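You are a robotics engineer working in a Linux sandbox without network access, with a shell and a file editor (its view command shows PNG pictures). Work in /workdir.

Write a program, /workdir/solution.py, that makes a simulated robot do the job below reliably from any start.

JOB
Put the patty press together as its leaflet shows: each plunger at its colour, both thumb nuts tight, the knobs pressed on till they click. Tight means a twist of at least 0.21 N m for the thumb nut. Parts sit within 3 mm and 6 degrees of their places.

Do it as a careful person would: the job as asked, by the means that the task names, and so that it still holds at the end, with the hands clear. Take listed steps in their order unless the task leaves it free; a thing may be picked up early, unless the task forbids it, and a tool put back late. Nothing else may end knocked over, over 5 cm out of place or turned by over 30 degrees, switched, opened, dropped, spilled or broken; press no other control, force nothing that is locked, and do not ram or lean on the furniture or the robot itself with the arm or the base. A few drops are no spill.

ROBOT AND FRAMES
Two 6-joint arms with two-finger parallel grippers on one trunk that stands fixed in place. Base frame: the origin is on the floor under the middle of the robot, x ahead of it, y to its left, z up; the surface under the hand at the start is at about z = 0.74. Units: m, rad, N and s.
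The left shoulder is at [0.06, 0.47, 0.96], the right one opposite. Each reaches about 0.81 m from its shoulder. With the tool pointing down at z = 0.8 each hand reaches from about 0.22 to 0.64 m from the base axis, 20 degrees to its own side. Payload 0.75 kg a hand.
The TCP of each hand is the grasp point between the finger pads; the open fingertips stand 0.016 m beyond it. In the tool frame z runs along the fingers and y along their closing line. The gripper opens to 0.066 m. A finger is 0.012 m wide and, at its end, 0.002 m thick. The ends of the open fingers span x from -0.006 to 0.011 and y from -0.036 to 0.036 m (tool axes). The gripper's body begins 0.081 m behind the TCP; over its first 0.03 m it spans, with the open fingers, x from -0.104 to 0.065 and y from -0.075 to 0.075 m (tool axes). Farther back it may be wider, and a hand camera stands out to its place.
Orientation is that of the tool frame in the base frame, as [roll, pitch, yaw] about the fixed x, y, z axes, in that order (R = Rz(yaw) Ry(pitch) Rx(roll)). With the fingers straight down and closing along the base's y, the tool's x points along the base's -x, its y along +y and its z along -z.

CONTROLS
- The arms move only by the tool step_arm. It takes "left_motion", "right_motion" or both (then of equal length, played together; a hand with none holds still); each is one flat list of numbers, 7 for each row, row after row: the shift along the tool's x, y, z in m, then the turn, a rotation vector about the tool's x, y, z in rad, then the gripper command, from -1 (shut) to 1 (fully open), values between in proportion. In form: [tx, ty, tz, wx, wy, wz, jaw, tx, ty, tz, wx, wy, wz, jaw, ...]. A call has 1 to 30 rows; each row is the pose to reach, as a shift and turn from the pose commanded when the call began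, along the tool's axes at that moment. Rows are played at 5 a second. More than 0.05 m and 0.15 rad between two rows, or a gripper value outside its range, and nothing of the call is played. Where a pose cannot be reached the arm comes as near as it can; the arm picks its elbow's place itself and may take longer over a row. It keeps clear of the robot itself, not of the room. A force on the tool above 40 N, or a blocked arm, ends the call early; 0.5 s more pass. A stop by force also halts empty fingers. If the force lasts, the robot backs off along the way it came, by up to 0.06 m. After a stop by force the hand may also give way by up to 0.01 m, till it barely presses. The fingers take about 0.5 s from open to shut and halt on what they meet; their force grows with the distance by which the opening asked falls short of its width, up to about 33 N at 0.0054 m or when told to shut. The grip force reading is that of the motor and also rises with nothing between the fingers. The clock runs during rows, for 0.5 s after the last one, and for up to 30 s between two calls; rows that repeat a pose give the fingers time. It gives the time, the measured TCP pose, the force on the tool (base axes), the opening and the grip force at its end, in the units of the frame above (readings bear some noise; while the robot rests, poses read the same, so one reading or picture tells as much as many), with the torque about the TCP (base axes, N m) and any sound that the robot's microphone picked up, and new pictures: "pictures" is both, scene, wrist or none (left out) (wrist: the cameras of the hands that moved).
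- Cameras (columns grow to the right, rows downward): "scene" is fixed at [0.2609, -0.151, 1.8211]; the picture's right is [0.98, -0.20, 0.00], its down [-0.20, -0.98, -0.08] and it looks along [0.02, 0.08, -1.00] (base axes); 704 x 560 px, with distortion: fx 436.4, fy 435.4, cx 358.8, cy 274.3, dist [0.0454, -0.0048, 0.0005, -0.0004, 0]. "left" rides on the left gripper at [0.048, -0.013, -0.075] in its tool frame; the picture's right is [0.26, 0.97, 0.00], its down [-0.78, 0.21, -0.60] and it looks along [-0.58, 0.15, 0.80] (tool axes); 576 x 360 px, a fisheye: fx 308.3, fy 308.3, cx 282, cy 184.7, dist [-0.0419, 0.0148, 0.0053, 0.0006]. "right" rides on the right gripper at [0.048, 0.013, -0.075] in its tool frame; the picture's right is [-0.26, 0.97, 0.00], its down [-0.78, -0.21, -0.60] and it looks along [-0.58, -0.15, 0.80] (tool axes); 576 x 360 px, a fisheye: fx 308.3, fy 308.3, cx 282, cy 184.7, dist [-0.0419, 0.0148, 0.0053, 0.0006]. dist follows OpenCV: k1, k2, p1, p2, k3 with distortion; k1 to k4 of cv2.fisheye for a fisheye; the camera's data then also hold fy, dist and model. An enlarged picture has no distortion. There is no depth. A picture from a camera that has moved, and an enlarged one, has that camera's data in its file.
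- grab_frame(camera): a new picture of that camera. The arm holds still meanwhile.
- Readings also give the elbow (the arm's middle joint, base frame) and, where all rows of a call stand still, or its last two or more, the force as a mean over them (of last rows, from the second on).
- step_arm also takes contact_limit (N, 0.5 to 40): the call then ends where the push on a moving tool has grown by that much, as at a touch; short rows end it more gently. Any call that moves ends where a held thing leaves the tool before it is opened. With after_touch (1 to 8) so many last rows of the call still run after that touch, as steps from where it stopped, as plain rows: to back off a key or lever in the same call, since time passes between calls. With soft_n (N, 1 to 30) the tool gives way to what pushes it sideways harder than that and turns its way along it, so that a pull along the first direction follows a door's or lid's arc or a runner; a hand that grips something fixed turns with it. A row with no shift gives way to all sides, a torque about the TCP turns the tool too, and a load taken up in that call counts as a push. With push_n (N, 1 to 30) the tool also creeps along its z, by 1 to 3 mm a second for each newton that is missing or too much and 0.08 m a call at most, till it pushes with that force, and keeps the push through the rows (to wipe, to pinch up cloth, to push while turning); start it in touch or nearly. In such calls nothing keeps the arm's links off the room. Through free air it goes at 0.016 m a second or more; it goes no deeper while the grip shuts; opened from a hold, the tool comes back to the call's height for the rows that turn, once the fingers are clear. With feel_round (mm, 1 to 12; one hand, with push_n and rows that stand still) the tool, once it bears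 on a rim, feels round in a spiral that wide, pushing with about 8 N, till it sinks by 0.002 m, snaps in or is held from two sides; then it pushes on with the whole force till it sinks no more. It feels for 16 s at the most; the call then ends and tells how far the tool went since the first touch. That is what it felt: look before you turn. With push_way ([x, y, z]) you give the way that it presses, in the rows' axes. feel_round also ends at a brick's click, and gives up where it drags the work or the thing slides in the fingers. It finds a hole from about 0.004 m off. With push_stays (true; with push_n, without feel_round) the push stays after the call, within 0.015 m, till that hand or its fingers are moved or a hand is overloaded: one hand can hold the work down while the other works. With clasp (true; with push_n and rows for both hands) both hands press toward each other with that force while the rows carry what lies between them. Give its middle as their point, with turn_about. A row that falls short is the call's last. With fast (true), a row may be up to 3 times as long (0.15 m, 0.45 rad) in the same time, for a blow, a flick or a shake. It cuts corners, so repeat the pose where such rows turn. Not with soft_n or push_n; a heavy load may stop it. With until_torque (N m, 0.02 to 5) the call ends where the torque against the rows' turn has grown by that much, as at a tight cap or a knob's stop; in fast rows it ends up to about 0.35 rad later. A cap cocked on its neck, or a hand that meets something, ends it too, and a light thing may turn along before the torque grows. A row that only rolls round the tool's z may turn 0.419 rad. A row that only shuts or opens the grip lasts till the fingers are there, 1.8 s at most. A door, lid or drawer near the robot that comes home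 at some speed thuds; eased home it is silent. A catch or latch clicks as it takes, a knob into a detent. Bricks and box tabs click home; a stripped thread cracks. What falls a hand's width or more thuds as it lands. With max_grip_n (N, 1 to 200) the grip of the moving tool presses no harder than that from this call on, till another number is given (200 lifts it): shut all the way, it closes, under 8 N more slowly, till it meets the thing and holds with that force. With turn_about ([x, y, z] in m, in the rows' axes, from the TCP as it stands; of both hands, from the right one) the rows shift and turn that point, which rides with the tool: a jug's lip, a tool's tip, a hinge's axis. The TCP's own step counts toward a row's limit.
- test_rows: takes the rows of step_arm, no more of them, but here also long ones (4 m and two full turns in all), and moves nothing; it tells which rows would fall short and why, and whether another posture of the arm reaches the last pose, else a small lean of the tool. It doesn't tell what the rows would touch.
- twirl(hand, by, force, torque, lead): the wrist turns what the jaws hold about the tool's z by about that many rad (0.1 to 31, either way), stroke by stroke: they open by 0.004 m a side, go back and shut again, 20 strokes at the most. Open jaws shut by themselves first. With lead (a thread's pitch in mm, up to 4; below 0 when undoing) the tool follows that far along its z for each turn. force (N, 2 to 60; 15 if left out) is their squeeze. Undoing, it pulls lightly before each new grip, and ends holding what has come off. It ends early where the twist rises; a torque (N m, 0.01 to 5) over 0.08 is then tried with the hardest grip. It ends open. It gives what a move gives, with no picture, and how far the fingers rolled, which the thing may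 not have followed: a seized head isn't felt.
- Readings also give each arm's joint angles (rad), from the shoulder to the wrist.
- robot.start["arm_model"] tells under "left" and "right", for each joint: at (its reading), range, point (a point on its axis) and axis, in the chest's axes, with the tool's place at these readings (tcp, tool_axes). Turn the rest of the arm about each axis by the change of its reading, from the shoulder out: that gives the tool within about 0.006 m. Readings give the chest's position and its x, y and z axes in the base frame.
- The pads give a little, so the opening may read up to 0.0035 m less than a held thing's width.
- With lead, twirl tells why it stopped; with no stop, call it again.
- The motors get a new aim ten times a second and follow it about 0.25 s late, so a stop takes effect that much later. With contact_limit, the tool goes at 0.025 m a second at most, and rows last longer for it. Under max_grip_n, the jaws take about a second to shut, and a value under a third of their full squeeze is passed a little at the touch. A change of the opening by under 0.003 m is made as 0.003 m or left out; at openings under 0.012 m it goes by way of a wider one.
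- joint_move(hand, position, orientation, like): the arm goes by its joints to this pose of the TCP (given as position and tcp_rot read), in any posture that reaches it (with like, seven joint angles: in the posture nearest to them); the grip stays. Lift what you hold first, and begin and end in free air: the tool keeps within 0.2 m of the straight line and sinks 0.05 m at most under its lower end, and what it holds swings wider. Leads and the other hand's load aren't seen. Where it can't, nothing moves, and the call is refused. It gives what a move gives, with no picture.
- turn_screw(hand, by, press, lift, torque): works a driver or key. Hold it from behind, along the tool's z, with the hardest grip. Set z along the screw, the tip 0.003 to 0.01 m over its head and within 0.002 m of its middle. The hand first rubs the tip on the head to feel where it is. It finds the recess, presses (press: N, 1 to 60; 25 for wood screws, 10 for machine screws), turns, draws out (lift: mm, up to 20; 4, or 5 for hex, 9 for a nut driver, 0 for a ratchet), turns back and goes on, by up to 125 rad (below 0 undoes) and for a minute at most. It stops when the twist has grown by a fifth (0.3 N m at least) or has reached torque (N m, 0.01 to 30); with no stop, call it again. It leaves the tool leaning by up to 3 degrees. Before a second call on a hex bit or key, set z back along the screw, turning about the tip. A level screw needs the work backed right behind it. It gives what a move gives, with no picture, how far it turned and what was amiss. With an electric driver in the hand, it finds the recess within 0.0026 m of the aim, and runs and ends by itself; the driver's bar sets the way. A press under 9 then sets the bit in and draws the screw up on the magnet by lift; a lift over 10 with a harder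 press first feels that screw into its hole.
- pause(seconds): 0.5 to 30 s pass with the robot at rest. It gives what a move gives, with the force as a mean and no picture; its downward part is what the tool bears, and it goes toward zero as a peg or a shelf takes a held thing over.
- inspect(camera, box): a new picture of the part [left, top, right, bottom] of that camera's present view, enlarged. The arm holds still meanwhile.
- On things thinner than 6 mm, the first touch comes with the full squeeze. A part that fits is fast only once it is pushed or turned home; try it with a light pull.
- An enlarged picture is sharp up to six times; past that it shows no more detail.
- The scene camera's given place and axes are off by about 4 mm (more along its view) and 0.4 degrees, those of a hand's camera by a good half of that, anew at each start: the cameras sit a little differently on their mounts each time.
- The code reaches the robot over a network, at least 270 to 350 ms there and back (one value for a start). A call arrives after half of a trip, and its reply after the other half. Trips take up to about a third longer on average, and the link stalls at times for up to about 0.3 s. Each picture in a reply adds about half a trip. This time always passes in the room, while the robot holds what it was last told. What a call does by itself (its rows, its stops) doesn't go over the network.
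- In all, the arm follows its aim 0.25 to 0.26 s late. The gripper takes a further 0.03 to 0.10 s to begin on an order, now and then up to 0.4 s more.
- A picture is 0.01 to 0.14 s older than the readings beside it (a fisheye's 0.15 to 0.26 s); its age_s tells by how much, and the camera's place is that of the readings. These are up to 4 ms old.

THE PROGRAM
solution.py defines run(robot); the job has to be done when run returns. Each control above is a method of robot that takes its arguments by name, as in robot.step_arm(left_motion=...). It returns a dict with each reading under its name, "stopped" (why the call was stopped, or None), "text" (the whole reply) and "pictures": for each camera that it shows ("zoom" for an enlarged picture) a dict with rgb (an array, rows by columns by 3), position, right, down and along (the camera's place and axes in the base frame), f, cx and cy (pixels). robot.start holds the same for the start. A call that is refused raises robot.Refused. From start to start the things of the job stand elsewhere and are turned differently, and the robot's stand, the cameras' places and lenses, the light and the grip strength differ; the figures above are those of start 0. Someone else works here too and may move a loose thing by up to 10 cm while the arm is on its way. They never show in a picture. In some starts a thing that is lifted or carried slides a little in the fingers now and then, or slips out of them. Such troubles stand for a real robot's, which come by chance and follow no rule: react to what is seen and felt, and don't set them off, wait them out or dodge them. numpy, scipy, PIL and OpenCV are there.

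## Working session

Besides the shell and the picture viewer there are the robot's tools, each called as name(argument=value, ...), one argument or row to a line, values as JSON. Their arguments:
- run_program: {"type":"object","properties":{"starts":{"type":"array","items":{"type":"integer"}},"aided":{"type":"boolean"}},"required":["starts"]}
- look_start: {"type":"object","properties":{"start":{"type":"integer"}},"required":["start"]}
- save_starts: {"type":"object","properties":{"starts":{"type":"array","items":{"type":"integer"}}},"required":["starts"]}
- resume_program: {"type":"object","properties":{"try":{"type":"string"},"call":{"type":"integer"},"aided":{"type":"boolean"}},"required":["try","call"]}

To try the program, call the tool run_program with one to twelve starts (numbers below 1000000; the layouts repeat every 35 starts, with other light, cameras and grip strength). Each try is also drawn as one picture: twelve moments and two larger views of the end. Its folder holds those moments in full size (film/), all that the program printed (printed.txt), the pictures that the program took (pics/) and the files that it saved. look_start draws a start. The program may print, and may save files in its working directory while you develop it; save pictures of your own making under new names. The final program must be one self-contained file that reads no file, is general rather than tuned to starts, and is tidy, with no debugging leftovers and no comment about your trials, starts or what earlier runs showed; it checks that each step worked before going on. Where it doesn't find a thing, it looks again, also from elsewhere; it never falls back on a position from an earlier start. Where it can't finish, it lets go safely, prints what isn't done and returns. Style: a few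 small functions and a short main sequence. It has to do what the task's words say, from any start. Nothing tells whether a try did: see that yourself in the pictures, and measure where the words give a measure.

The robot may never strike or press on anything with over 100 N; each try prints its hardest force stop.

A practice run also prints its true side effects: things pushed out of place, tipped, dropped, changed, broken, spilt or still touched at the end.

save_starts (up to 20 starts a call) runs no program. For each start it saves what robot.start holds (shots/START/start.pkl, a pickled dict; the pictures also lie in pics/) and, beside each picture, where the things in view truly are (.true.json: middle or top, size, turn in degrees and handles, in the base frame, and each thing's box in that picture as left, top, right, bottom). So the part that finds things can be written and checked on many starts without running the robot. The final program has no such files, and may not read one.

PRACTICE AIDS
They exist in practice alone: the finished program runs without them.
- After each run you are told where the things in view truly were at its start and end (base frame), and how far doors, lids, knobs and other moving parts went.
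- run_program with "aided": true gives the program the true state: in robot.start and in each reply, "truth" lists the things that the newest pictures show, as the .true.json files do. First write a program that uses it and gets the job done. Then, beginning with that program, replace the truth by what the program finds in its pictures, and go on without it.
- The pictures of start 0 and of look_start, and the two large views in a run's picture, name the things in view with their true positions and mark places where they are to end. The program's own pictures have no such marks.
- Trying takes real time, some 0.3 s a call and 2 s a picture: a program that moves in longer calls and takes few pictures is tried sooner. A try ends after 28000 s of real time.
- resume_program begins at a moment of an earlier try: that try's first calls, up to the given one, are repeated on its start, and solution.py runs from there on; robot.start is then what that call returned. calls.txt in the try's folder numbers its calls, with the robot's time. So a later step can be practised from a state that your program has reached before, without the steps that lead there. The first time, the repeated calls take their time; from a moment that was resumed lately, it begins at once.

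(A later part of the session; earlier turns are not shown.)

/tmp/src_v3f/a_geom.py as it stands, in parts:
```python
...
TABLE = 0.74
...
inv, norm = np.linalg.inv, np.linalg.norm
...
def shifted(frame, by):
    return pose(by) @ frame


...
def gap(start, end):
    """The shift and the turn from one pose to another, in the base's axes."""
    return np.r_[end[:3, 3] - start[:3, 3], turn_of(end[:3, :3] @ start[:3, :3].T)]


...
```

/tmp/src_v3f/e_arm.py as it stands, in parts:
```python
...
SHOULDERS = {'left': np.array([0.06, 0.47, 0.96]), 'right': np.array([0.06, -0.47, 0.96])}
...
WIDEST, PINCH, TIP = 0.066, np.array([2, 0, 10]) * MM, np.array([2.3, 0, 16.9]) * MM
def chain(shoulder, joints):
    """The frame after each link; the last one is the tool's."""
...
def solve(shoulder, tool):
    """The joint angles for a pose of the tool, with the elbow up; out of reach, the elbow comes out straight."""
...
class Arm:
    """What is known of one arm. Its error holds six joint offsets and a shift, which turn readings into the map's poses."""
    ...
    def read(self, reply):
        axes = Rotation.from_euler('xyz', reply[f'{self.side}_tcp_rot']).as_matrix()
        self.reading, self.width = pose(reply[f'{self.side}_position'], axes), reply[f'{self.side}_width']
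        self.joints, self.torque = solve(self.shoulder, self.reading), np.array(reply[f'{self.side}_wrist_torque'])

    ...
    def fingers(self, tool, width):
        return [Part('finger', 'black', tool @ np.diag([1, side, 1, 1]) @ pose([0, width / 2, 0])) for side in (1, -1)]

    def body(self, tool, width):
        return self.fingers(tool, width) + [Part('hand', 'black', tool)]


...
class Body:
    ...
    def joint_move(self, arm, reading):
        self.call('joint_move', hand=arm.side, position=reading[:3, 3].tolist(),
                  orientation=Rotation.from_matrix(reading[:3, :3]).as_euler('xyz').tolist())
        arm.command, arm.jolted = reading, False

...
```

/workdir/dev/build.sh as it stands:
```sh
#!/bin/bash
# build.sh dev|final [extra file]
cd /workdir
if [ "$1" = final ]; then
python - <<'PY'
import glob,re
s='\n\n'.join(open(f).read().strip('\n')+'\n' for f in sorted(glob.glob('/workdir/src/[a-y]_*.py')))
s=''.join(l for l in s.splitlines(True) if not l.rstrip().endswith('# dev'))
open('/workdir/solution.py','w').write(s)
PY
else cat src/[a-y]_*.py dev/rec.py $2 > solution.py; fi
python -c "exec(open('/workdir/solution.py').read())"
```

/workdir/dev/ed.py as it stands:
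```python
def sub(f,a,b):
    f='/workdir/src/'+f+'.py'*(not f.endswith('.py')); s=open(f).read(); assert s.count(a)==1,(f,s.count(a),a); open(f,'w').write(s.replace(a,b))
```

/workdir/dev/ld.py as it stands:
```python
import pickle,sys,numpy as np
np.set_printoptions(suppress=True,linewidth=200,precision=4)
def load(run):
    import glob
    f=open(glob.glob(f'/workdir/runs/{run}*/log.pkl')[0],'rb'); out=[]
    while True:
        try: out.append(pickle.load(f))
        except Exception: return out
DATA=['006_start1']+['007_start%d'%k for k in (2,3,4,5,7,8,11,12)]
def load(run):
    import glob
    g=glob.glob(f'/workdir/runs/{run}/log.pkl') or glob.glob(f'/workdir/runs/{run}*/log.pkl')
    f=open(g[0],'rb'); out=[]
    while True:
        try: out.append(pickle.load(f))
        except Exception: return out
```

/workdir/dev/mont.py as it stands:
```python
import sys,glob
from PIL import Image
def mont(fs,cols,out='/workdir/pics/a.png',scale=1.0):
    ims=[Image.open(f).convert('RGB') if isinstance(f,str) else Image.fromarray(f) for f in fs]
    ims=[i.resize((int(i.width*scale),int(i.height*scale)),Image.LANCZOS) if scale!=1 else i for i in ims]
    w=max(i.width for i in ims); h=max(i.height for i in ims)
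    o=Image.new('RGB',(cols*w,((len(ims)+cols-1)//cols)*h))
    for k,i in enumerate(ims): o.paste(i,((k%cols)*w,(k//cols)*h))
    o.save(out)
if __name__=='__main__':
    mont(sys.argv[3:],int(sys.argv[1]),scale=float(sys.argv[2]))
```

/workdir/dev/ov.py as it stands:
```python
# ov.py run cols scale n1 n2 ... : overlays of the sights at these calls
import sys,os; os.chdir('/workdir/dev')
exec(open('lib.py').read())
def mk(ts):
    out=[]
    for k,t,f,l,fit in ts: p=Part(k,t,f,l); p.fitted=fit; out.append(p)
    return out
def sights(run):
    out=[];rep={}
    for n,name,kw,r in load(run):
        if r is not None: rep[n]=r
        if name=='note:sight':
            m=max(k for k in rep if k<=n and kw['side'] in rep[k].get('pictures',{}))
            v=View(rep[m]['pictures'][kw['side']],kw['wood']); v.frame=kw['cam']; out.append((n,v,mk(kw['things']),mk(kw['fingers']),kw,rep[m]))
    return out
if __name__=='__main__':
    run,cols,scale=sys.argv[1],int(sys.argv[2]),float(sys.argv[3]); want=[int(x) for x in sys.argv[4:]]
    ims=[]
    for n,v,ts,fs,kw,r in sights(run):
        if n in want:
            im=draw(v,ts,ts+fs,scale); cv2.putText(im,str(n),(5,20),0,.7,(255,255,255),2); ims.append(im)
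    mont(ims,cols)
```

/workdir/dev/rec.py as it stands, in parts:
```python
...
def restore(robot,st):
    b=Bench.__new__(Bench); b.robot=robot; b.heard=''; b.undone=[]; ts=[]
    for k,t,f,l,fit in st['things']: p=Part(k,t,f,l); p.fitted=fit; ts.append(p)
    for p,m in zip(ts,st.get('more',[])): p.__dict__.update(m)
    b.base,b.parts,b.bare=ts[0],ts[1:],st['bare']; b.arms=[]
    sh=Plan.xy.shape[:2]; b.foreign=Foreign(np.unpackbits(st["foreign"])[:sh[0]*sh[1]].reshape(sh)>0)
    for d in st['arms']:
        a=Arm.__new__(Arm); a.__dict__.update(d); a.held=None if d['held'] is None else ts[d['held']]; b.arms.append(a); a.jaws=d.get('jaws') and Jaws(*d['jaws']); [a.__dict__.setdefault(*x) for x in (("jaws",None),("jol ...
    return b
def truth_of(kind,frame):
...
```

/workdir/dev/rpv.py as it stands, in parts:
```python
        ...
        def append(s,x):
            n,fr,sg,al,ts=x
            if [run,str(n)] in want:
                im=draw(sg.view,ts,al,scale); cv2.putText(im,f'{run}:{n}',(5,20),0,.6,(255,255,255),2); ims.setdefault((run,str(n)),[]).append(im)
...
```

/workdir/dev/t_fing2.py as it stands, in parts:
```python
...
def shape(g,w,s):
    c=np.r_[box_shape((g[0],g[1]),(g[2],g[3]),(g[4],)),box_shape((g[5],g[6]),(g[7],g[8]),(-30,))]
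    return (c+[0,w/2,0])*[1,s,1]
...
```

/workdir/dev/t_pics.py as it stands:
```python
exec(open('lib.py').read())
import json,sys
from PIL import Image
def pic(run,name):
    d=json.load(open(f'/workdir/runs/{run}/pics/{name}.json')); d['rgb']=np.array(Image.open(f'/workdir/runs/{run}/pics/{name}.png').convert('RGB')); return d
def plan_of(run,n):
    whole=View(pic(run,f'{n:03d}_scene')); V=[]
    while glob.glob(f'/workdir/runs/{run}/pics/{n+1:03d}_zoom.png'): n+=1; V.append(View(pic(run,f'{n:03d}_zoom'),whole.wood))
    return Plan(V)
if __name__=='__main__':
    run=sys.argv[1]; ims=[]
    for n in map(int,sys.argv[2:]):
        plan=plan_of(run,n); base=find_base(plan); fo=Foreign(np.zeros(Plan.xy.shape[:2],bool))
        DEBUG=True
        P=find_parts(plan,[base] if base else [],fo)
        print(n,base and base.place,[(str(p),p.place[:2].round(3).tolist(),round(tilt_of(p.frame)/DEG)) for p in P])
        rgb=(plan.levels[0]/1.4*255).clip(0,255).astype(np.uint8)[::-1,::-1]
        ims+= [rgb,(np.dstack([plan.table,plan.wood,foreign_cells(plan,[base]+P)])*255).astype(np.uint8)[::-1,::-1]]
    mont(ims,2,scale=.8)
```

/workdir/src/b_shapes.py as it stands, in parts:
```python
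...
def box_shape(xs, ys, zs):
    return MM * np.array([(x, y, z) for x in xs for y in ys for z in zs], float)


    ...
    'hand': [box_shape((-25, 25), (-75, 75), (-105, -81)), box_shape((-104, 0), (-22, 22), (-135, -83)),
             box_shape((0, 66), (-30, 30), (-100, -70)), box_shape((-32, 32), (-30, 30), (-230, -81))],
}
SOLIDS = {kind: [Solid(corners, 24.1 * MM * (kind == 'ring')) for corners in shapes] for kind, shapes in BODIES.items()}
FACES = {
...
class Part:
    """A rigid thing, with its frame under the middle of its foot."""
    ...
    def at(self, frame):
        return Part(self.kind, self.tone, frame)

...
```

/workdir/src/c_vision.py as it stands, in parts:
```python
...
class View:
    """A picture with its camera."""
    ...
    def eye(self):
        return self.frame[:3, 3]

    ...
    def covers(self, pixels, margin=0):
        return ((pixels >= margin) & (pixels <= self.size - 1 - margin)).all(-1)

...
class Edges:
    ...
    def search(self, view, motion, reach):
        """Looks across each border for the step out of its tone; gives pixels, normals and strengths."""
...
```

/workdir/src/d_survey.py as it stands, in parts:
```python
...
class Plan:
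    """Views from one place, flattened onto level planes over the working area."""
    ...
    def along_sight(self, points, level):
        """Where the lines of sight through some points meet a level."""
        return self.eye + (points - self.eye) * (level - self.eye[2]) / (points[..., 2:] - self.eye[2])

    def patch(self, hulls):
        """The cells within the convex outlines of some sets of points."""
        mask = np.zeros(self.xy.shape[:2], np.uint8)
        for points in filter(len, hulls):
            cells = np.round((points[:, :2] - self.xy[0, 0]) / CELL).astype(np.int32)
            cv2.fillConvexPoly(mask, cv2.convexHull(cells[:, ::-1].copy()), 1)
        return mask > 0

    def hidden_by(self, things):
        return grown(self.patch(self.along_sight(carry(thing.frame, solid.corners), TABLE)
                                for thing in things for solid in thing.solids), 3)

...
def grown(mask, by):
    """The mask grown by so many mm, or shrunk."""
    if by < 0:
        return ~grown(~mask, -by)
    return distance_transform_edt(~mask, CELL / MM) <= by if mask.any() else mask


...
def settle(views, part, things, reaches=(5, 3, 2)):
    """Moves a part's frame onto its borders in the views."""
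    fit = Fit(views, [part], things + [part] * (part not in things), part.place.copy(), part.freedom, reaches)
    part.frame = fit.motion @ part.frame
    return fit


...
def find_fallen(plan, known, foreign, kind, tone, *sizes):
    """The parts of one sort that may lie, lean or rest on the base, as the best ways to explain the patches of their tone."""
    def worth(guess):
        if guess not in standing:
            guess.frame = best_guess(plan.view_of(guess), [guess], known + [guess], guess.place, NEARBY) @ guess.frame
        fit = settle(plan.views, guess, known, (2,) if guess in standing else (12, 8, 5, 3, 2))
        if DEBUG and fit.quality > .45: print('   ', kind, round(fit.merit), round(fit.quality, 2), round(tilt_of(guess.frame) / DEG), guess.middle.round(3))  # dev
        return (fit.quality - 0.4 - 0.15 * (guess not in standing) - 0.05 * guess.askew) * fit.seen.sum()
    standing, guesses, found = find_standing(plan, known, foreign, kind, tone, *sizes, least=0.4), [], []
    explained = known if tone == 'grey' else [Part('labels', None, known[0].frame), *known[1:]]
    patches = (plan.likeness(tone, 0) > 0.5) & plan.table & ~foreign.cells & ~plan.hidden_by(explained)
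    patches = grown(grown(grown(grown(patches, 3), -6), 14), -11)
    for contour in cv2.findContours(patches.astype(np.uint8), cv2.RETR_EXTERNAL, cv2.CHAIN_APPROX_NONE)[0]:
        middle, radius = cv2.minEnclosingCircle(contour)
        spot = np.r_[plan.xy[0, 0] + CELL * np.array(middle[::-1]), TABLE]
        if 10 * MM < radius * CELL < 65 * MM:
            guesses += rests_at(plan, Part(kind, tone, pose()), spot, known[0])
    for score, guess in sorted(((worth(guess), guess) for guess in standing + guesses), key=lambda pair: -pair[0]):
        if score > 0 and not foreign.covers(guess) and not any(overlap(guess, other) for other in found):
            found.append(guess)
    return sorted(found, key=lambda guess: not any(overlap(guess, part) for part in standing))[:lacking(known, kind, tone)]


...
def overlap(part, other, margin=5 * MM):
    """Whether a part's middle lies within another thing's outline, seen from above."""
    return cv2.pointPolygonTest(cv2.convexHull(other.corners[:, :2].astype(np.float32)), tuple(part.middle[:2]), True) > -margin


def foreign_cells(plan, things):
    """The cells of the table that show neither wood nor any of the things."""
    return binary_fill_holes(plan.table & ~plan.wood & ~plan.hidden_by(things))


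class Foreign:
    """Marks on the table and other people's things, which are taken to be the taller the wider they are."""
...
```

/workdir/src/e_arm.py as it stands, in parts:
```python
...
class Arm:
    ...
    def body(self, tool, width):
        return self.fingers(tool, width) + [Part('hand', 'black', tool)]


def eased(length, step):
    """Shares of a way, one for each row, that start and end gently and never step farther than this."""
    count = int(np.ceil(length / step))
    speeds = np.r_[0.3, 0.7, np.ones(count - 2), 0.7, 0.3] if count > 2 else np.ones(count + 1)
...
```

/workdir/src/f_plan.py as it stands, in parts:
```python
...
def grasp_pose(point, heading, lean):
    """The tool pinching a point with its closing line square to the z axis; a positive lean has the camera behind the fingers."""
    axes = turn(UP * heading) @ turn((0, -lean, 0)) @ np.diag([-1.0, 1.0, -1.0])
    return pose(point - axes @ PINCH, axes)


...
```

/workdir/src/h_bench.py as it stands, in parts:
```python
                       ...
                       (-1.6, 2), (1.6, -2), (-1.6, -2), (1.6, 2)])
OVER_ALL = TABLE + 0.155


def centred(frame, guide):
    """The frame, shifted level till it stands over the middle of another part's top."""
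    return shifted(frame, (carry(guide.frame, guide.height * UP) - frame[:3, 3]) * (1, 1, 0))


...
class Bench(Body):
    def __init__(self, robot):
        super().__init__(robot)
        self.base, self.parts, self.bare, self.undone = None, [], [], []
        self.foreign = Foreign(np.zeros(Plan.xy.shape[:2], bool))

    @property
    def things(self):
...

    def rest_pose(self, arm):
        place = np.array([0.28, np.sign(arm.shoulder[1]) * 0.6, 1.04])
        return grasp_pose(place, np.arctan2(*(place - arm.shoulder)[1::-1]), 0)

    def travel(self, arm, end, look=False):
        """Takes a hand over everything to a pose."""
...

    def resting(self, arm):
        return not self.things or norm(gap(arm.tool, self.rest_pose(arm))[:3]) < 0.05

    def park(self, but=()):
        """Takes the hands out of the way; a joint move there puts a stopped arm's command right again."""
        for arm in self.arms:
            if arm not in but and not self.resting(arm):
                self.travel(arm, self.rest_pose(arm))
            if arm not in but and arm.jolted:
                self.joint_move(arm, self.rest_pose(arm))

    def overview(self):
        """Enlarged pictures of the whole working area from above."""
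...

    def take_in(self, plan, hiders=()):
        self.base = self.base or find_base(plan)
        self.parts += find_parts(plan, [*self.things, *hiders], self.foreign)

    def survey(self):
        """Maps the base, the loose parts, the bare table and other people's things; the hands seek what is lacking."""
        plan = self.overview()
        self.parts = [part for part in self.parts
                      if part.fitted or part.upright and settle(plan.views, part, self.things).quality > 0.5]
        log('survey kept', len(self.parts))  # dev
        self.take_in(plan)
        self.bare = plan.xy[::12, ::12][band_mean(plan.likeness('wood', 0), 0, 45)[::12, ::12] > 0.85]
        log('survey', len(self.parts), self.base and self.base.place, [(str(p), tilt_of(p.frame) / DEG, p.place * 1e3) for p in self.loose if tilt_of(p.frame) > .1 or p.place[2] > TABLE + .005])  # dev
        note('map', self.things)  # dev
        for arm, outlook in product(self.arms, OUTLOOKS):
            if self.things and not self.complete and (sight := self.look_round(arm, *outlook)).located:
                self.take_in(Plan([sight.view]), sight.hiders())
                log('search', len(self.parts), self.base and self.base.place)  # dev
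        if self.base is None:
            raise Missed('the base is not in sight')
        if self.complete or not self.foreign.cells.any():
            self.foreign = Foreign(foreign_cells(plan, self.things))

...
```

save_starts(
  starts=[175,176,177,178,179,180,181,182,183,184,185,186,187,188,192,195,196,197,198,199],
)

```text
shots/175: start.pkl, pics/000_scene.true.json, pics/000_right.true.json, pics/000_left.true.json
shots/176: start.pkl, pics/000_scene.true.json, pics/000_right.true.json, pics/000_left.true.json
shots/177: start.pkl, pics/000_scene.true.json, pics/000_right.true.json, pics/000_left.true.json
shots/178: start.pkl, pics/000_scene.true.json, pics/000_right.true.json, pics/000_left.true.json
shots/179: start.pkl, pics/000_scene.true.json, pics/000_right.true.json, pics/000_left.true.json
shots/180: start.pkl, pics/000_scene.true.json, pics/000_right.true.json, pics/000_left.true.json
shots/181: start.pkl, pics/000_scene.true.json, pics/000_right.true.json, pics/000_left.true.json
shots/182: start.pkl, pics/000_scene.true.json, pics/000_right.true.json, pics/000_left.true.json
shots/183: start.pkl, pics/000_scene.true.json, pics/000_right.true.json, pics/000_left.true.json
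shots/184: start.pkl, pics/000_scene.true.json, pics/000_right.true.json, pics/000_left.true.json
shots/185: start.pkl, pics/000_scene.true.json, pics/000_right.true.json, pics/000_left.true.json
shots/186: start.pkl, pics/000_scene.true.json, pics/000_right.true.json, pics/000_left.true.json
shots/187: start.pkl, pics/000_scene.true.json, pics/000_right.true.json, pics/000_left.true.json
shots/188: start.pkl, pics/000_scene.true.json, pics/000_right.true.json, pics/000_left.true.json
shots/192: start.pkl, pics/000_scene.true.json, pics/000_right.true.json, pics/000_left.true.json
shots/195: start.pkl, pics/000_scene.true.json, pics/000_right.true.json, pics/000_left.true.json
shots/196: start.pkl, pics/000_scene.true.json, pics/000_right.true.json, pics/000_left.true.json
shots/197: start.pkl, pics/000_scene.true.json, pics/000_right.true.json, pics/000_left.true.json
shots/198: start.pkl, pics/000_scene.true.json, pics/000_right.true.json, pics/000_left.true.json
shots/199: start.pkl, pics/000_scene.true.json, pics/000_right.true.json, pics/000_left.true.json
```

```bash
cd /workdir/dev; cat > cams.py <<'E'
import json,glob,numpy as np,re
C={}
for f in glob.glob('/workdir/shots/*/pics/000_scene.json')+glob.glob('/workdir/runs/*/pics/000_scene.json'):
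    k=int(re.search(r'(\d+)/pics',f).group(1)); C[k]=json.load(open(f))
print(len(C))
P=np.array([C[k]['position'] for k in C]); print(np.percentile(P,[0,2,10,50,90,98,100],axis=0).round(2))
for k in sorted(C,key=lambda k:-C[k]['along'][2])[:16]: print(k,k%35,C[k]['position'],C[k]['along'],C[k]['f'])
E
python cams.py
```

```text
166
[[-0.12 -0.76  1.39]
 [-0.03 -0.44  1.74]
 [ 0.04 -0.31  1.77]
 [ 0.19 -0.07  1.82]
 [ 0.28  0.1   2.14]
 [ 0.32  0.21  2.17]
 [ 0.33  0.38  2.23]]
192 17 [0.0705, -0.7617, 1.3864] [0.2884, 0.7563, -0.5872] 687.6
44 9 [0.2939, -0.7105, 1.4557] [0.1113, 0.7429, -0.6601] 607.4
229 19 [0.3205, -0.7361, 1.4391] [0.0896, 0.7125, -0.6959] 576.5
24 24 [0.1199, -0.2627, 1.7443] [0.2393, 0.3453, -0.9075] 541.9
74 4 [0.0952, -0.0969, 1.7719] [0.3913, 0.12, -0.9124] 576.9
85 15 [-0.0771, -0.0589, 2.0301] [0.3936, 0.1084, -0.9129] 752.5
78 8 [0.1743, -0.2678, 1.7661] [0.3536, 0.2018, -0.9134] 677.9
198 23 [0.1815, -0.2883, 1.7987] [0.2294, 0.3253, -0.9174] 531.8
221 11 [0.0346, -0.186, 2.0749] [0.3383, 0.2084, -0.9177] 752.5
249 4 [0.1905, -0.3999, 1.9122] [0.2094, 0.3315, -0.9199] 685.5
222 12 [0.1538, -0.0996, 1.7482] [0.2662, 0.2872, -0.9202] 586.3
218 8 [0.2512, -0.3255, 1.769] [0.2356, 0.2975, -0.9252] 558.8
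262 17 [0.2396, -0.3633, 1.7772] [0.1077, 0.363, -0.9255] 596.2
121 16 [-0.1205, 0.0085, 2.0994] [0.3778, -0.0166, -0.9257] 752.5
83 13 [0.033, 0.0928, 1.776] [0.3747, -0.0307, -0.9266] 619.7
155 15 [0.0226, -0.1954, 2.0456] [0.31, 0.2097, -0.9273] 752.5
```

```bash
cd /workdir/dev; python - <<'E'
from ed import sub
sub('b_shapes', """             box_shape((0, 66), (-30, 30), (-100, -70)), box_shape((-32, 32), (-30, 30), (-230, -81))],
""", """             box_shape((0, 66), (-30, 30), (-100, -70)), box_shape((-32, 32), (-30, 30), (-230, -81))],
    'link': [box_shape((-85, 40), (-45, 45), (-340, 40))],
""")
sub('d_survey', """        return self.eye + (points - self.eye) * (level - self.eye[2]) / (points[..., 2:] - self.eye[2])
""", """        return self.eye + (points - self.eye) * (self.eye[2] - level) / np.maximum(self.eye[2] - points[..., 2:], 0.01)
""")
sub('d_survey', """        if score > 0 and not foreign.covers(guess) and not any(overlap(guess, other) for other in found):
""", """        if score > 0 and not foreign.covers(guess) and not any(plan.in_line(guess, other) for other in found):
""")
sub('d_survey', """    def patch(self, hulls):""", """    def in_line(self, part, other):
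        \"\"\"Whether a part's middle is seen against another thing.\"\"\"
        return overlap(part.at(shifted(part.frame, self.along_sight(part.middle, other.middle[2]) - part.middle)), other)

    def patch(self, hulls):""")
sub('e_arm', """        return self.fingers(tool, width) + [Part('hand', 'black', tool)]
""", """        return self.fingers(tool, width) + [Part('hand', 'black', tool)]

    def limbs(self, tool):
        links = chain(self.shoulder, solve(self.shoulder, tool))[1:3]
        return [Part('link', 'black', frame) for frame in links] + self.body(tool, WIDEST)
""")
sub('h_bench', """def centred(frame, guide):""", """def rest_pose(arm, plan):
    \"\"\"Of the poses in which an arm may wait, the one that hides the least of the table from the scene camera.\"\"\"
    middle, side = norm((plan.xy - (0.5, 0)) / (0.27, 0.47), np.inf, axis=2) < 1, np.sign(arm.shoulder[1])
    poses = [grasp_pose((x, side * y, 1.04), np.arctan2(side * y - arm.shoulder[1], x - arm.shoulder[0]), 0) for x, y in WAITS]
    return min(poses, key=lambda tool: max(0.03, plan.hidden_by(arm.limbs(tool))[middle].mean()))


def centred(frame, guide):""")
sub('h_bench', "OVER_ALL = TABLE + 0.155\n", "OVER_ALL, WAITS = TABLE + 0.155, ((0.28, 0.6), (0.06, 0.22))\n")
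sub('h_bench', """        self.foreign = Foreign(np.zeros(Plan.xy.shape[:2], bool))
""", """        self.foreign = Foreign(np.zeros(Plan.xy.shape[:2], bool))
        self.rests = {arm: rest_pose(arm, Plan([View(robot.start['pictures']['scene'])])) for arm in self.arms}
""")
sub('h_bench', """    def rest_pose(self, arm):
        place = np.array([0.28, np.sign(arm.shoulder[1]) * 0.6, 1.04])
        return grasp_pose(place, np.arctan2(*(place - arm.shoulder)[1::-1]), 0)

""", "")
sub('h_bench', "norm(gap(arm.tool, self.rest_pose(arm))[:3])", "norm(gap(arm.tool, self.rests[arm])[:3])")
sub('h_bench', "self.travel(arm, self.rest_pose(arm))", "self.travel(arm, self.rests[arm])")
sub('h_bench', "self.joint_move(arm, self.rest_pose(arm))", "self.joint_move(arm, self.rests[arm])")
sub('h_bench', "def take_in(self, plan, hiders=()):", "def take_in(self, plan, hiders):")
sub('h_bench', """        plan = self.overview()
""", """        plan, limbs = self.overview(), [limb for arm in self.arms for limb in arm.limbs(arm.reading)]
""")
sub('h_bench', "settle(plan.views, part, self.things).quality > 0.5]", "settle(plan.views, part, self.things + limbs).quality > 0.5]")
sub('h_bench', "        self.take_in(plan)\n", "        self.take_in(plan, limbs)\n")
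sub('h_bench', "Foreign(foreign_cells(plan, self.things))", "Foreign(foreign_cells(plan, self.things + limbs))")
E
cat > t_rest.py <<'E'
exec(open('lib.py').read())
import pickle,os
R=[];ims=[]
for f in sorted(glob.glob('/workdir/shots/*/start.pkl')):
    st=pickle.load(open(f,'rb')); k=int(f.split('/')[-2]); plan=Plan([View(st['pictures']['scene'])])
    middle=norm((plan.xy-(0.5,0))/(0.27,0.47),np.inf,axis=2)<1; r=[]
    for side in SHOULDERS:
        arm=Arm(side,st); s=np.sign(arm.shoulder[1])
        for x,y in WAITS:
            tool=grasp_pose((x,s*y,1.04),np.arctan2(s*y-arm.shoulder[1],x-arm.shoulder[0]),0)
            r.append(plan.hidden_by(arm.limbs(tool))[middle].mean())
    R.append([k,*r])
    if k in(192,229,85,24):
        h=plan.hidden_by([l for side in SHOULDERS for l in Arm(side,st).limbs(Arm(side,st).reading)])
        rgb=(plan.levels[0]/1.4*255).clip(0,255).astype(np.uint8); rgb[h&~grown(h,-3)]=(255,0,255); ims.append(rgb[::-1,::-1].copy())
R=np.array(R); np.set_printoptions(precision=3)
print(np.percentile(R[:,1:],[50,90,98,100],axis=0)); print(R[R[:,[1,3]].max(1)>.015])
mont(ims,2,scale=.8)
E
OMP_NUM_THREADS=1 python t_rest.py
```

```text
[[0.    0.    0.    0.   ]
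 [0.    0.    0.    0.   ]
 [0.    0.002 0.    0.008]
 [0.    0.021 0.805 0.045]]
[[192.      0.      0.      0.805   0.045]
 [229.      0.      0.      0.308   0.   ]]
```

View /workdir/pics/a.png

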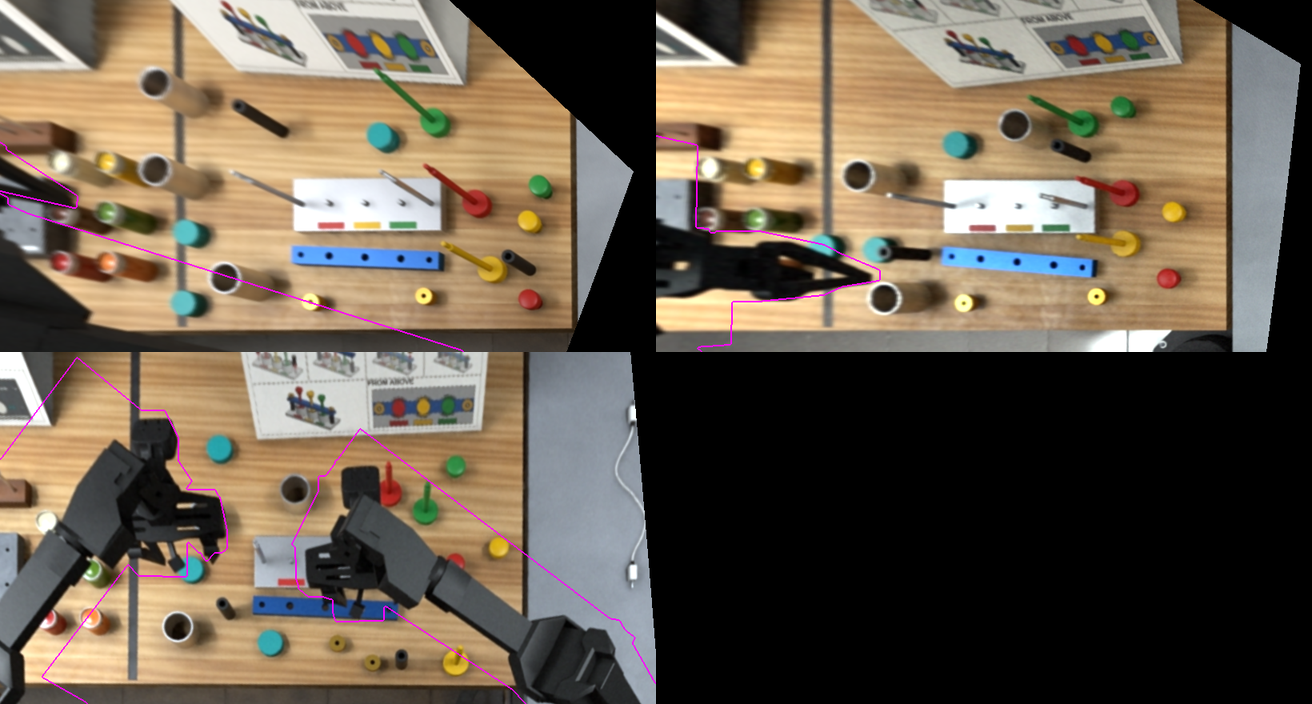

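```bash
cd /workdir/dev; python - <<'E'
from ed import sub
sub('h_bench', "def take_in(self, plan, hiders):", "def take_in(self, plan, hiders=()):")
sub('h_bench', """        plan, limbs = self.overview(), [limb for arm in self.arms for limb in arm.limbs(arm.reading)]
""", """        plan = self.overview()
""")
sub('h_bench', "settle(plan.views, part, self.things + limbs).quality > 0.5]", "settle(plan.views, part, self.things).quality > 0.5]")
sub('h_bench', "        self.take_in(plan, limbs)\n", "        self.take_in(plan)\n")
sub('h_bench', "Foreign(foreign_cells(plan, self.things + limbs))", "Foreign(foreign_cells(plan, self.things))")
E
sed -i "s/b.undone=\[\]/b.undone=[]; b.rests=None/; s/^    return b$/    b.rests={a:grasp_pose((.28,np.sign(a.shoulder[1])*.6,1.04),np.arctan2(np.sign(a.shoulder[1])*.13,.22),0) for a in b.arms}\n    return b/" rec.py
export OMP_NUM_THREADS=1; python t_pics.py 036_start192 37 | tail -1; diff -r /tmp/src_v3f ../src
(SURV=/tmp/surv_new.pkl python t_surv2.py 0 > /tmp/n0.txt 2>&1 &) ; SURV=/tmp/surv_new.pkl timeout 550 python t_surv2.py 1 > /tmp/n1.txt 2>&1; wc -l /tmp/n?.txt; grep -h BAD /tmp/n?.txt
```

```text
37 [ 0.4673 -0.026   0.74  ] [('bar', [0.371, -0.02], 0), ('ring', [0.321, 0.191], 0), ('spacer', [0.353, -0.315], 0), ('yellow plunger', [0.35, -0.25], 0), ('green plunger', [0.622, -0.145], 0), ('red knob', [0.291, -0.327], 0), ('yellow knob', [0.433, -0.326], 0), ('green knob', [0.498, -0.345], 0), ('nut', [0.299, -0.13], 0), ('nut', [0.288, 0.076], 0), ('disc', [0.647, -0.084], 0), ('red plunger', [0.472, -0.222], 0)]
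diff -r /tmp/src_v3f/b_shapes.py ../src/b_shapes.py
69a70
>     'link': [box_shape((-85, 40), (-45, 45), (-340, 40))],
diff -r /tmp/src_v3f/d_survey.py ../src/d_survey.py
39c39,43
<         return self.eye + (points - self.eye) * (level - self.eye[2]) / (points[..., 2:] - self.eye[2])
---
>         return self.eye + (points - self.eye) * (self.eye[2] - level) / np.maximum(self.eye[2] - points[..., 2:], 0.01)
> 
>     def in_line(self, part, other):
>         """Whether a part's middle is seen against another thing."""
>         return overlap(part.at(shifted(part.frame, self.along_sight(part.middle, other.middle[2]) - part.middle)), other)
168c172
<         if score > 0 and not foreign.covers(guess) and not any(overlap(guess, other) for other in found):
---
>         if score > 0 and not foreign.covers(guess) and not any(plan.in_line(guess, other) for other in found):
diff -r /tmp/src_v3f/e_arm.py ../src/e_arm.py
125a126,129
>     def limbs(self, tool):
>         links = chain(self.shoulder, solve(self.shoulder, tool))[1:3]
>         return [Part('link', 'black', frame) for frame in links] + self.body(tool, WIDEST)
> 
diff -r /tmp/src_v3f/h_bench.py ../src/h_bench.py
8c8,15
< OVER_ALL = TABLE + 0.155
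---
> OVER_ALL, WAITS = TABLE + 0.155, ((0.28, 0.6), (0.06, 0.22))
> 
> 
> def rest_pose(arm, plan):
>     """Of the poses in which an arm may wait, the one that hides the least of the table from the scene camera."""
>     middle, side = norm((plan.xy - (0.5, 0)) / (0.27, 0.47), np.inf, axis=2) < 1, np.sign(arm.shoulder[1])
>     poses = [grasp_pose((x, side * y, 1.04), np.arctan2(side * y - arm.shoulder[1], x - arm.shoulder[0]), 0) for x, y in WAITS]
>     return min(poses, key=lambda tool: max(0.03, plan.hidden_by(arm.limbs(tool))[middle].mean()))
25a33
>         self.rests = {arm: rest_pose(arm, Plan([View(robot.start['pictures']['scene'])])) for arm in self.arms}
42,45d49
<     def rest_pose(self, arm):
<         place = np.array([0.28, np.sign(arm.shoulder[1]) * 0.6, 1.04])
<         return grasp_pose(place, np.arctan2(*(place - arm.shoulder)[1::-1]), 0)
< 
51c55
<         return not self.things or norm(gap(arm.tool, self.rest_pose(arm))[:3]) < 0.05
---
>         return not self.things or norm(gap(arm.tool, self.rests[arm])[:3]) < 0.05
57c61
<                 self.travel(arm, self.rest_pose(arm))
---
>                 self.travel(arm, self.rests[arm])
59c63
<                 self.joint_move(arm, self.rest_pose(arm))
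---
>                 self.joint_move(arm, self.rests[arm])
   7 /tmp/n0.txt
  15 /tmp/n1.txt
  22 total
027_start44 160 16 16s plunger 0>0 e1 q0.58; ring 90>90 e2 q0.88; bar 0>0 e3 q0.76; BAD knob 0>0 e133 q0.89
```

```bash
cd /workdir; sleep 60; wc -l /tmp/n?.txt; grep -h BAD /tmp/n?.txt; pgrep -fa t_surv2; dev/build.sh dev
```

```text
  16 /tmp/n0.txt
  15 /tmp/n1.txt
  31 total
027_start44 11 16 51s plunger 0>0 e2 q0.61; plunger 0>0 e2 q0.67; bar 0>0 e2 q0.74; BAD knob 0>0 e134 q0.90
027_start44 187 16 18s plunger 0>0 e0 q0.63; ring 90>90 e1 q0.87; bar 0>0 e3 q0.77; BAD knob 0>0 e134 q0.87
027_start44 160 16 16s plunger 0>0 e1 q0.58; ring 90>90 e2 q0.88; bar 0>0 e3 q0.76; BAD knob 0>0 e133 q0.89
```

run_program(
  starts=[192,229,44],
  aided=true,
)

```text
start 192: the program ran to its end; ended at 2411 s after 911 calls; force stops 0; side effects: none; picture: runs/040_start192/film.png
truly, at the start (base frame, m): ejector disc middle [0.291, 0.314, 0.747], turned 65.0 degrees; mould ring middle [0.325, 0.194, 0.761], turned 105.0 degrees; red plunger middle [0.473, -0.221, 0.792], turned -109.0 degrees; ejector disc middle [0.421, 0.308, 0.747], turned -151.0 degrees; mould ring middle [0.667, 0.311, 0.761], turned 18.0 degrees; yellow plunger middle [0.352, -0.248, 0.792], turned 86.0 degrees; ejector disc middle [0.596, -0.049, 0.747], turned -44.0 degrees; mould ring middle [0.515, 0.313, 0.761], turned -101.0 degrees; green plunger middle [0.623, -0.145, 0.792], turned 1.0 degrees; bridge bar middle [0.374, -0.018, 0.746], turned -93.0 degrees; spacer tube middle [0.614, 0.146, 0.767], turned -46.0 degrees; spacer tube middle [0.354, -0.313, 0.767], turned 58.0 degrees; red plunger knob middle [0.292, -0.324, 0.753], turned -167.0 degrees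; yellow plunger knob middle [0.434, -0.325, 0.753], turned -47.0 degrees; green plunger knob middle [0.498, -0.345, 0.753], turned -157.0 degrees; thumb nut middle [0.292, 0.079, 0.747], turned -38.0 degrees
truly, at the end (base frame, m): mould ring middle [0.471, 0.04, 0.775], turned 105.0 degrees; red plunger middle [0.472, 0.04, 0.821], turned -91.0 degrees; mould ring middle [0.47, -0.025, 0.775], turned -12.0 degrees; yellow plunger middle [0.471, -0.025, 0.821], turned 97.0 degrees; mould ring middle [0.469, -0.092, 0.775], turned -167.0 degrees; green plunger middle [0.47, -0.093, 0.821], turned 13.0 degrees; bridge bar middle [0.47, -0.026, 0.815], turned -91.0 degrees; spacer tube middle [0.471, 0.092, 0.781], turned -59.0 degrees; spacer tube middle [0.468, -0.144, 0.781], turned 69.0 degrees; red plunger knob middle [0.472, 0.04, 0.876], turned 122.0 degrees; yellow plunger knob middle [0.471, -0.025, 0.876], turned -21.0 degrees; green plunger knob middle [0.47, -0.093, 0.876], turned -129.0 degrees; thumb nut middle [0.471, 0.092, 0.828], turned -89.0 degrees; thumb nut middle [0.468, -0.144, 0.828], turned -13.0 degrees; ketchup sample middle [0.355, 0.485, 0.76], turned -90.0 degrees; barbecue sauce sample middle [0.443, 0.485, 0.76], turned -90.0 degrees
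Looking again: the ring is not where it was.
The patty press is put together.

start 229: the program ran to its end; ended at 2186 s after 778 calls; force stops 0; side effects: none; picture: runs/040_start229/film.png
truly, at the start (base frame, m): ejector disc middle [0.397, 0.329, 0.747], turned 23.0 degrees; mould ring middle [0.305, 0.179, 0.761], turned -155.0 degrees; red plunger middle [0.495, -0.209, 0.792], turned -151.0 degrees; ejector disc middle [0.392, 0.233, 0.747], turned -61.0 degrees; mould ring middle [0.605, -0.046, 0.761], turned -84.0 degrees; yellow plunger middle [0.403, -0.21, 0.792], turned 72.0 degrees; ejector disc middle [0.582, 0.089, 0.747], turned -76.0 degrees; mould ring middle [0.517, 0.223, 0.761], turned -84.0 degrees; green plunger middle [0.622, -0.135, 0.792], turned 95.0 degrees; bridge bar middle [0.37, -0.019, 0.746], turned -95.0 degrees; spacer tube middle [0.384, 0.161, 0.767], turned -152.0 degrees; spacer tube middle [0.565, -0.132, 0.767], turned -149.0 degrees; red plunger knob middle [0.34, -0.295, 0.753], turned -56.0 degrees; yellow plunger knob middle [0.459, -0.305, 0.753], turned 79.0 degrees; green plunger knob middle [0.647, -0.214, 0.753], turned 138.0 degrees; thumb nut middle [0.296, 0.074, 0.747], turned -105.0 degrees
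truly, at the end (base frame, m): mould ring middle [0.471, -0.025, 0.775], turned -157.0 degrees; red plunger middle [0.47, 0.041, 0.821], turned -140.0 degrees; mould ring middle [0.47, -0.09, 0.775], turned -143.0 degrees; yellow plunger middle [0.471, -0.024, 0.821], turned 90.0 degrees; mould ring middle [0.471, 0.042, 0.775], turned -99.0 degrees; green plunger middle [0.47, -0.09, 0.821], turned 108.0 degrees; bridge bar middle [0.47, -0.025, 0.815], turned -90.0 degrees; spacer tube middle [0.47, 0.093, 0.781], turned -142.0 degrees; spacer tube middle [0.47, -0.143, 0.781], turned -140.0 degrees; red plunger knob middle [0.47, 0.041, 0.876], turned -97.0 degrees; yellow plunger knob middle [0.471, -0.024, 0.876], turned 103.0 degrees; green plunger knob middle [0.47, -0.09, 0.876], turned 156.0 degrees; thumb nut middle [0.47, 0.093, 0.828], turned -98.0 degrees; thumb nut middle [0.47, -0.143, 0.828], turned 98.0 degrees; ketchup sample middle [0.355, 0.485, 0.76], turned -90.0 degrees; barbecue sauce sample middle [0.443, 0.485, 0.76], turned -90.0 degrees
The patty press is put together.

start 44: the program ran to its end; ended at 2375 s after 900 calls; force stops 0; side effects: none; picture: runs/040_start44/film.png
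truly, at the start (base frame, m): ejector disc middle [0.449, 0.307, 0.747], turned 50.0 degrees; mould ring middle [0.305, 0.179, 0.761], turned -45.0 degrees; red plunger middle [0.406, -0.218, 0.792], turned 39.0 degrees; ejector disc middle [0.396, 0.189, 0.747], turned -75.0 degrees; mould ring middle [0.709, 0.224, 0.761], turned -20.0 degrees; yellow plunger middle [0.305, -0.183, 0.792], turned 123.0 degrees; ejector disc middle [0.617, 0.204, 0.747], turned -49.0 degrees; mould ring middle [0.585, -0.08, 0.761], turned 93.0 degrees; green plunger middle [0.52, -0.227, 0.792], turned -139.0 degrees; bridge bar middle [0.378, -0.021, 0.746], turned -87.0 degrees; spacer tube middle [0.565, 0.074, 0.767], turned -154.0 degrees; spacer tube middle [0.527, -0.301, 0.767], turned -136.0 degrees; red plunger knob middle [0.343, -0.295, 0.753], turned 100.0 degrees; yellow plunger knob middle [0.47, -0.334, 0.753], turned 70.0 degrees; green plunger knob middle [0.594, -0.311, 0.753], turned -28.0 degrees; thumb nut middle [0.305, 0.036, 0.747], turned -81.0 degrees
truly, at the end (base frame, m): mould ring middle [0.47, 0.04, 0.775], turned -41.0 degrees; red plunger middle [0.471, 0.04, 0.821], turned 34.0 degrees; mould ring middle [0.47, -0.025, 0.775], turned -49.0 degrees; yellow plunger middle [0.471, -0.025, 0.821], turned 121.0 degrees; mould ring middle [0.469, -0.092, 0.775], turned 123.0 degrees; green plunger middle [0.469, -0.092, 0.821], turned -125.0 degrees; bridge bar middle [0.47, -0.026, 0.815], turned -90.0 degrees; spacer tube middle [0.471, 0.093, 0.781], turned -168.0 degrees; spacer tube middle [0.468, -0.144, 0.781], turned -118.0 degrees; red plunger knob middle [0.471, 0.04, 0.876], turned 168.0 degrees; yellow plunger knob middle [0.471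, -0.025, 0.876], turned 105.0 degrees; green plunger knob middle [0.469, -0.092, 0.876], turned 4.0 degrees; thumb nut middle [0.471, 0.092, 0.828], turned -75.0 degrees; thumb nut middle [0.468, -0.144, 0.828], turned -16.0 degrees; ketchup sample middle [0.355, 0.485, 0.76], turned -90.0 degrees; barbecue sauce sample middle [0.443, 0.485, 0.76], turned -90.0 degrees
Looking again: stopped in row 7 (right hand): the held thing left the tool; the commanded pose is now the measured one.
Looking again: the yellow knob is not where it was.
The patty press is put together.
```

```bash
cd /workdir/dev; cp -r ../src /tmp/src_v3g; python sm.py '040_*'; grep -h "survey [0-9]" ../runs/040_*/log.txt | cut -c1-120 | awk '{print $3}' | sort | uniq -c; grep -h route ../runs/040_*/log.txt | awk '{print $3}' | sort -n | head -8 | tr '\n' ' '
```

```text
040_start192 di di(2@38) di ri* 
   !127 the ring is not where it was
    ri ri ri[q0.0@180] pl pl pl sp sp ba nu T2239:-0.41 T11:-0.43 nu T2184:-0.49 T3:-0.31 kn P20 kn P20 kn[q0.0@876] P20 {'snap'} []
040_start229 di di di ri[q0.0@78] ri ri pl pl[q0.0@170] pl sp sp ba nu T2171:-0.33 T12:-0.37 nu T2167:-0.42 T8:-0.44 kn(3@655) P24 kn P28 kn P32 {'snap'} []
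040_start44 di di di ri[q0.0@87] ri ri pl pl pl sp sp 
   !305 stopped in row 7 (right hand): the held thing left the tool; the commanded pose is now the measured one
    ba nu T2186:-0.41 T121:-0.41 T1:-0.40 nu T2174:-0.42 T30:-0.33 kn P24 
   !809 the yellow knob is not where it was
    kn P24 kn[q0.0@861] P20 {'snap'} []
     25 17
20.03 20.04 20.05 20.05 20.06 20.13 20.22 20.25 
```

View /workdir/runs/040_start192/film.png

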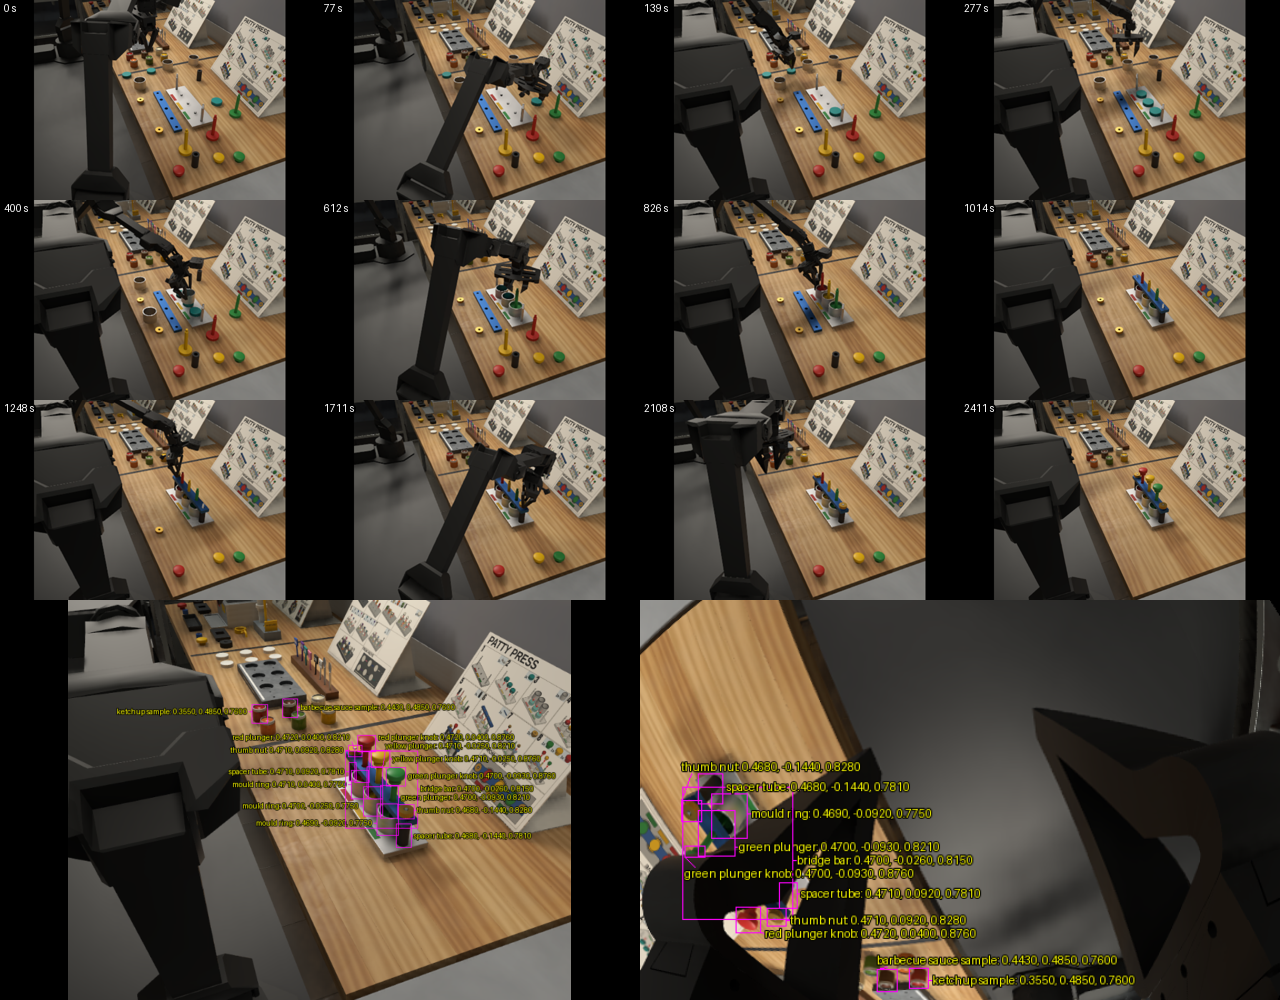

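```bash
cd /workdir/dev; python sm.py '02[2467]_*' '035_*' '040_*' > /tmp/all.txt; grep -o "P[0-9]*" /tmp/all.txt | sort | uniq -c; grep -o "[a-z][a-z]\*\?([0-9]*@" /tmp/all.txt | sort | uniq -c; grep -h "!" /tmp/all.txt | sed 's/ *![0-9]* //; s/row [0-9]*/row/' | cut -c1-70 | sort | uniq -c | sort -rn; grep " press " ../runs/040_start229/log.txt | tail -9 | cut -c1-130
```

```text
      8 P16
     31 P20
     45 P24
     11 P28
      1 P32
      4 ba(2@
      3 ba(3@
      1 ba(4@
      1 ba(5@
      1 di(12@
     19 di(2@
      3 di(3@
      2 di(4@
      5 kn(2@
      3 kn(3@
      1 kn(5@
      1 kn(7@
      1 nu(3@
      3 pl(2@
      3 pl(3@
      1 ri(2@
      3 ri(3@
      1 ri(6@
      3 sp(2@
      1 sp(3@
     38 dev drop
      8 the ring is not where it was
      6 no way was found to bring a spacer to its place
      5 the disc is not where it was
      5 stopped in row (right hand): the held thing left the tool; the command
      3 the yellow knob is not where it was
      3 the nut is not where it was
      2 the red knob is not where it was
      2 the fingers met something beside the green knob
      2 stopped in row (left hand): the held thing left the tool; the commande
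      2 a ring is missing
      1 the green plunger does not go on
      1 the fingers met something beside the disc
      1 the bar is not where it was
      1 the bar does not go on
738 press 28 [-0.17 1.20 -1.78] 34.30 true [0.47, 0.042, 0.876] tilt 0 yaw -98.0
767 press 4 [-0.82 -0.30 -1.36] 34.30 true [0.47, -0.025, 0.88] tilt 1 yaw 104.0
768 press 8 [-2.26 -1.40 -3.38] 34.30 true [0.469, -0.026, 0.878] tilt 1 yaw 104.0
769 press 12 [-1.95 -1.61 -3.79] 34.30 true [0.469, -0.026, 0.877] tilt 1 yaw 104.0
770 press 16 [-2.48 -1.71 -4.24] 34.30 true [0.469, -0.026, 0.877] tilt 1 yaw 104.0
771 press 20 [-2.18 -1.91 -4.94] 34.30 true [0.469, -0.026, 0.877] tilt 1 yaw 104.0
772 press 24 [-2.07 -2.01 -5.16] 34.30 true [0.469, -0.027, 0.877] tilt 1 yaw 104.0
773 press 28 [-2.07 -2.01 -5.36] 34.30 true [0.469, -0.027, 0.877] tilt 1 yaw 104.0
774 press 32 [-2.38 -2.12 -6.14] 34.30 true [0.469, -0.027, 0.876] tilt 0 yaw 104.0
```

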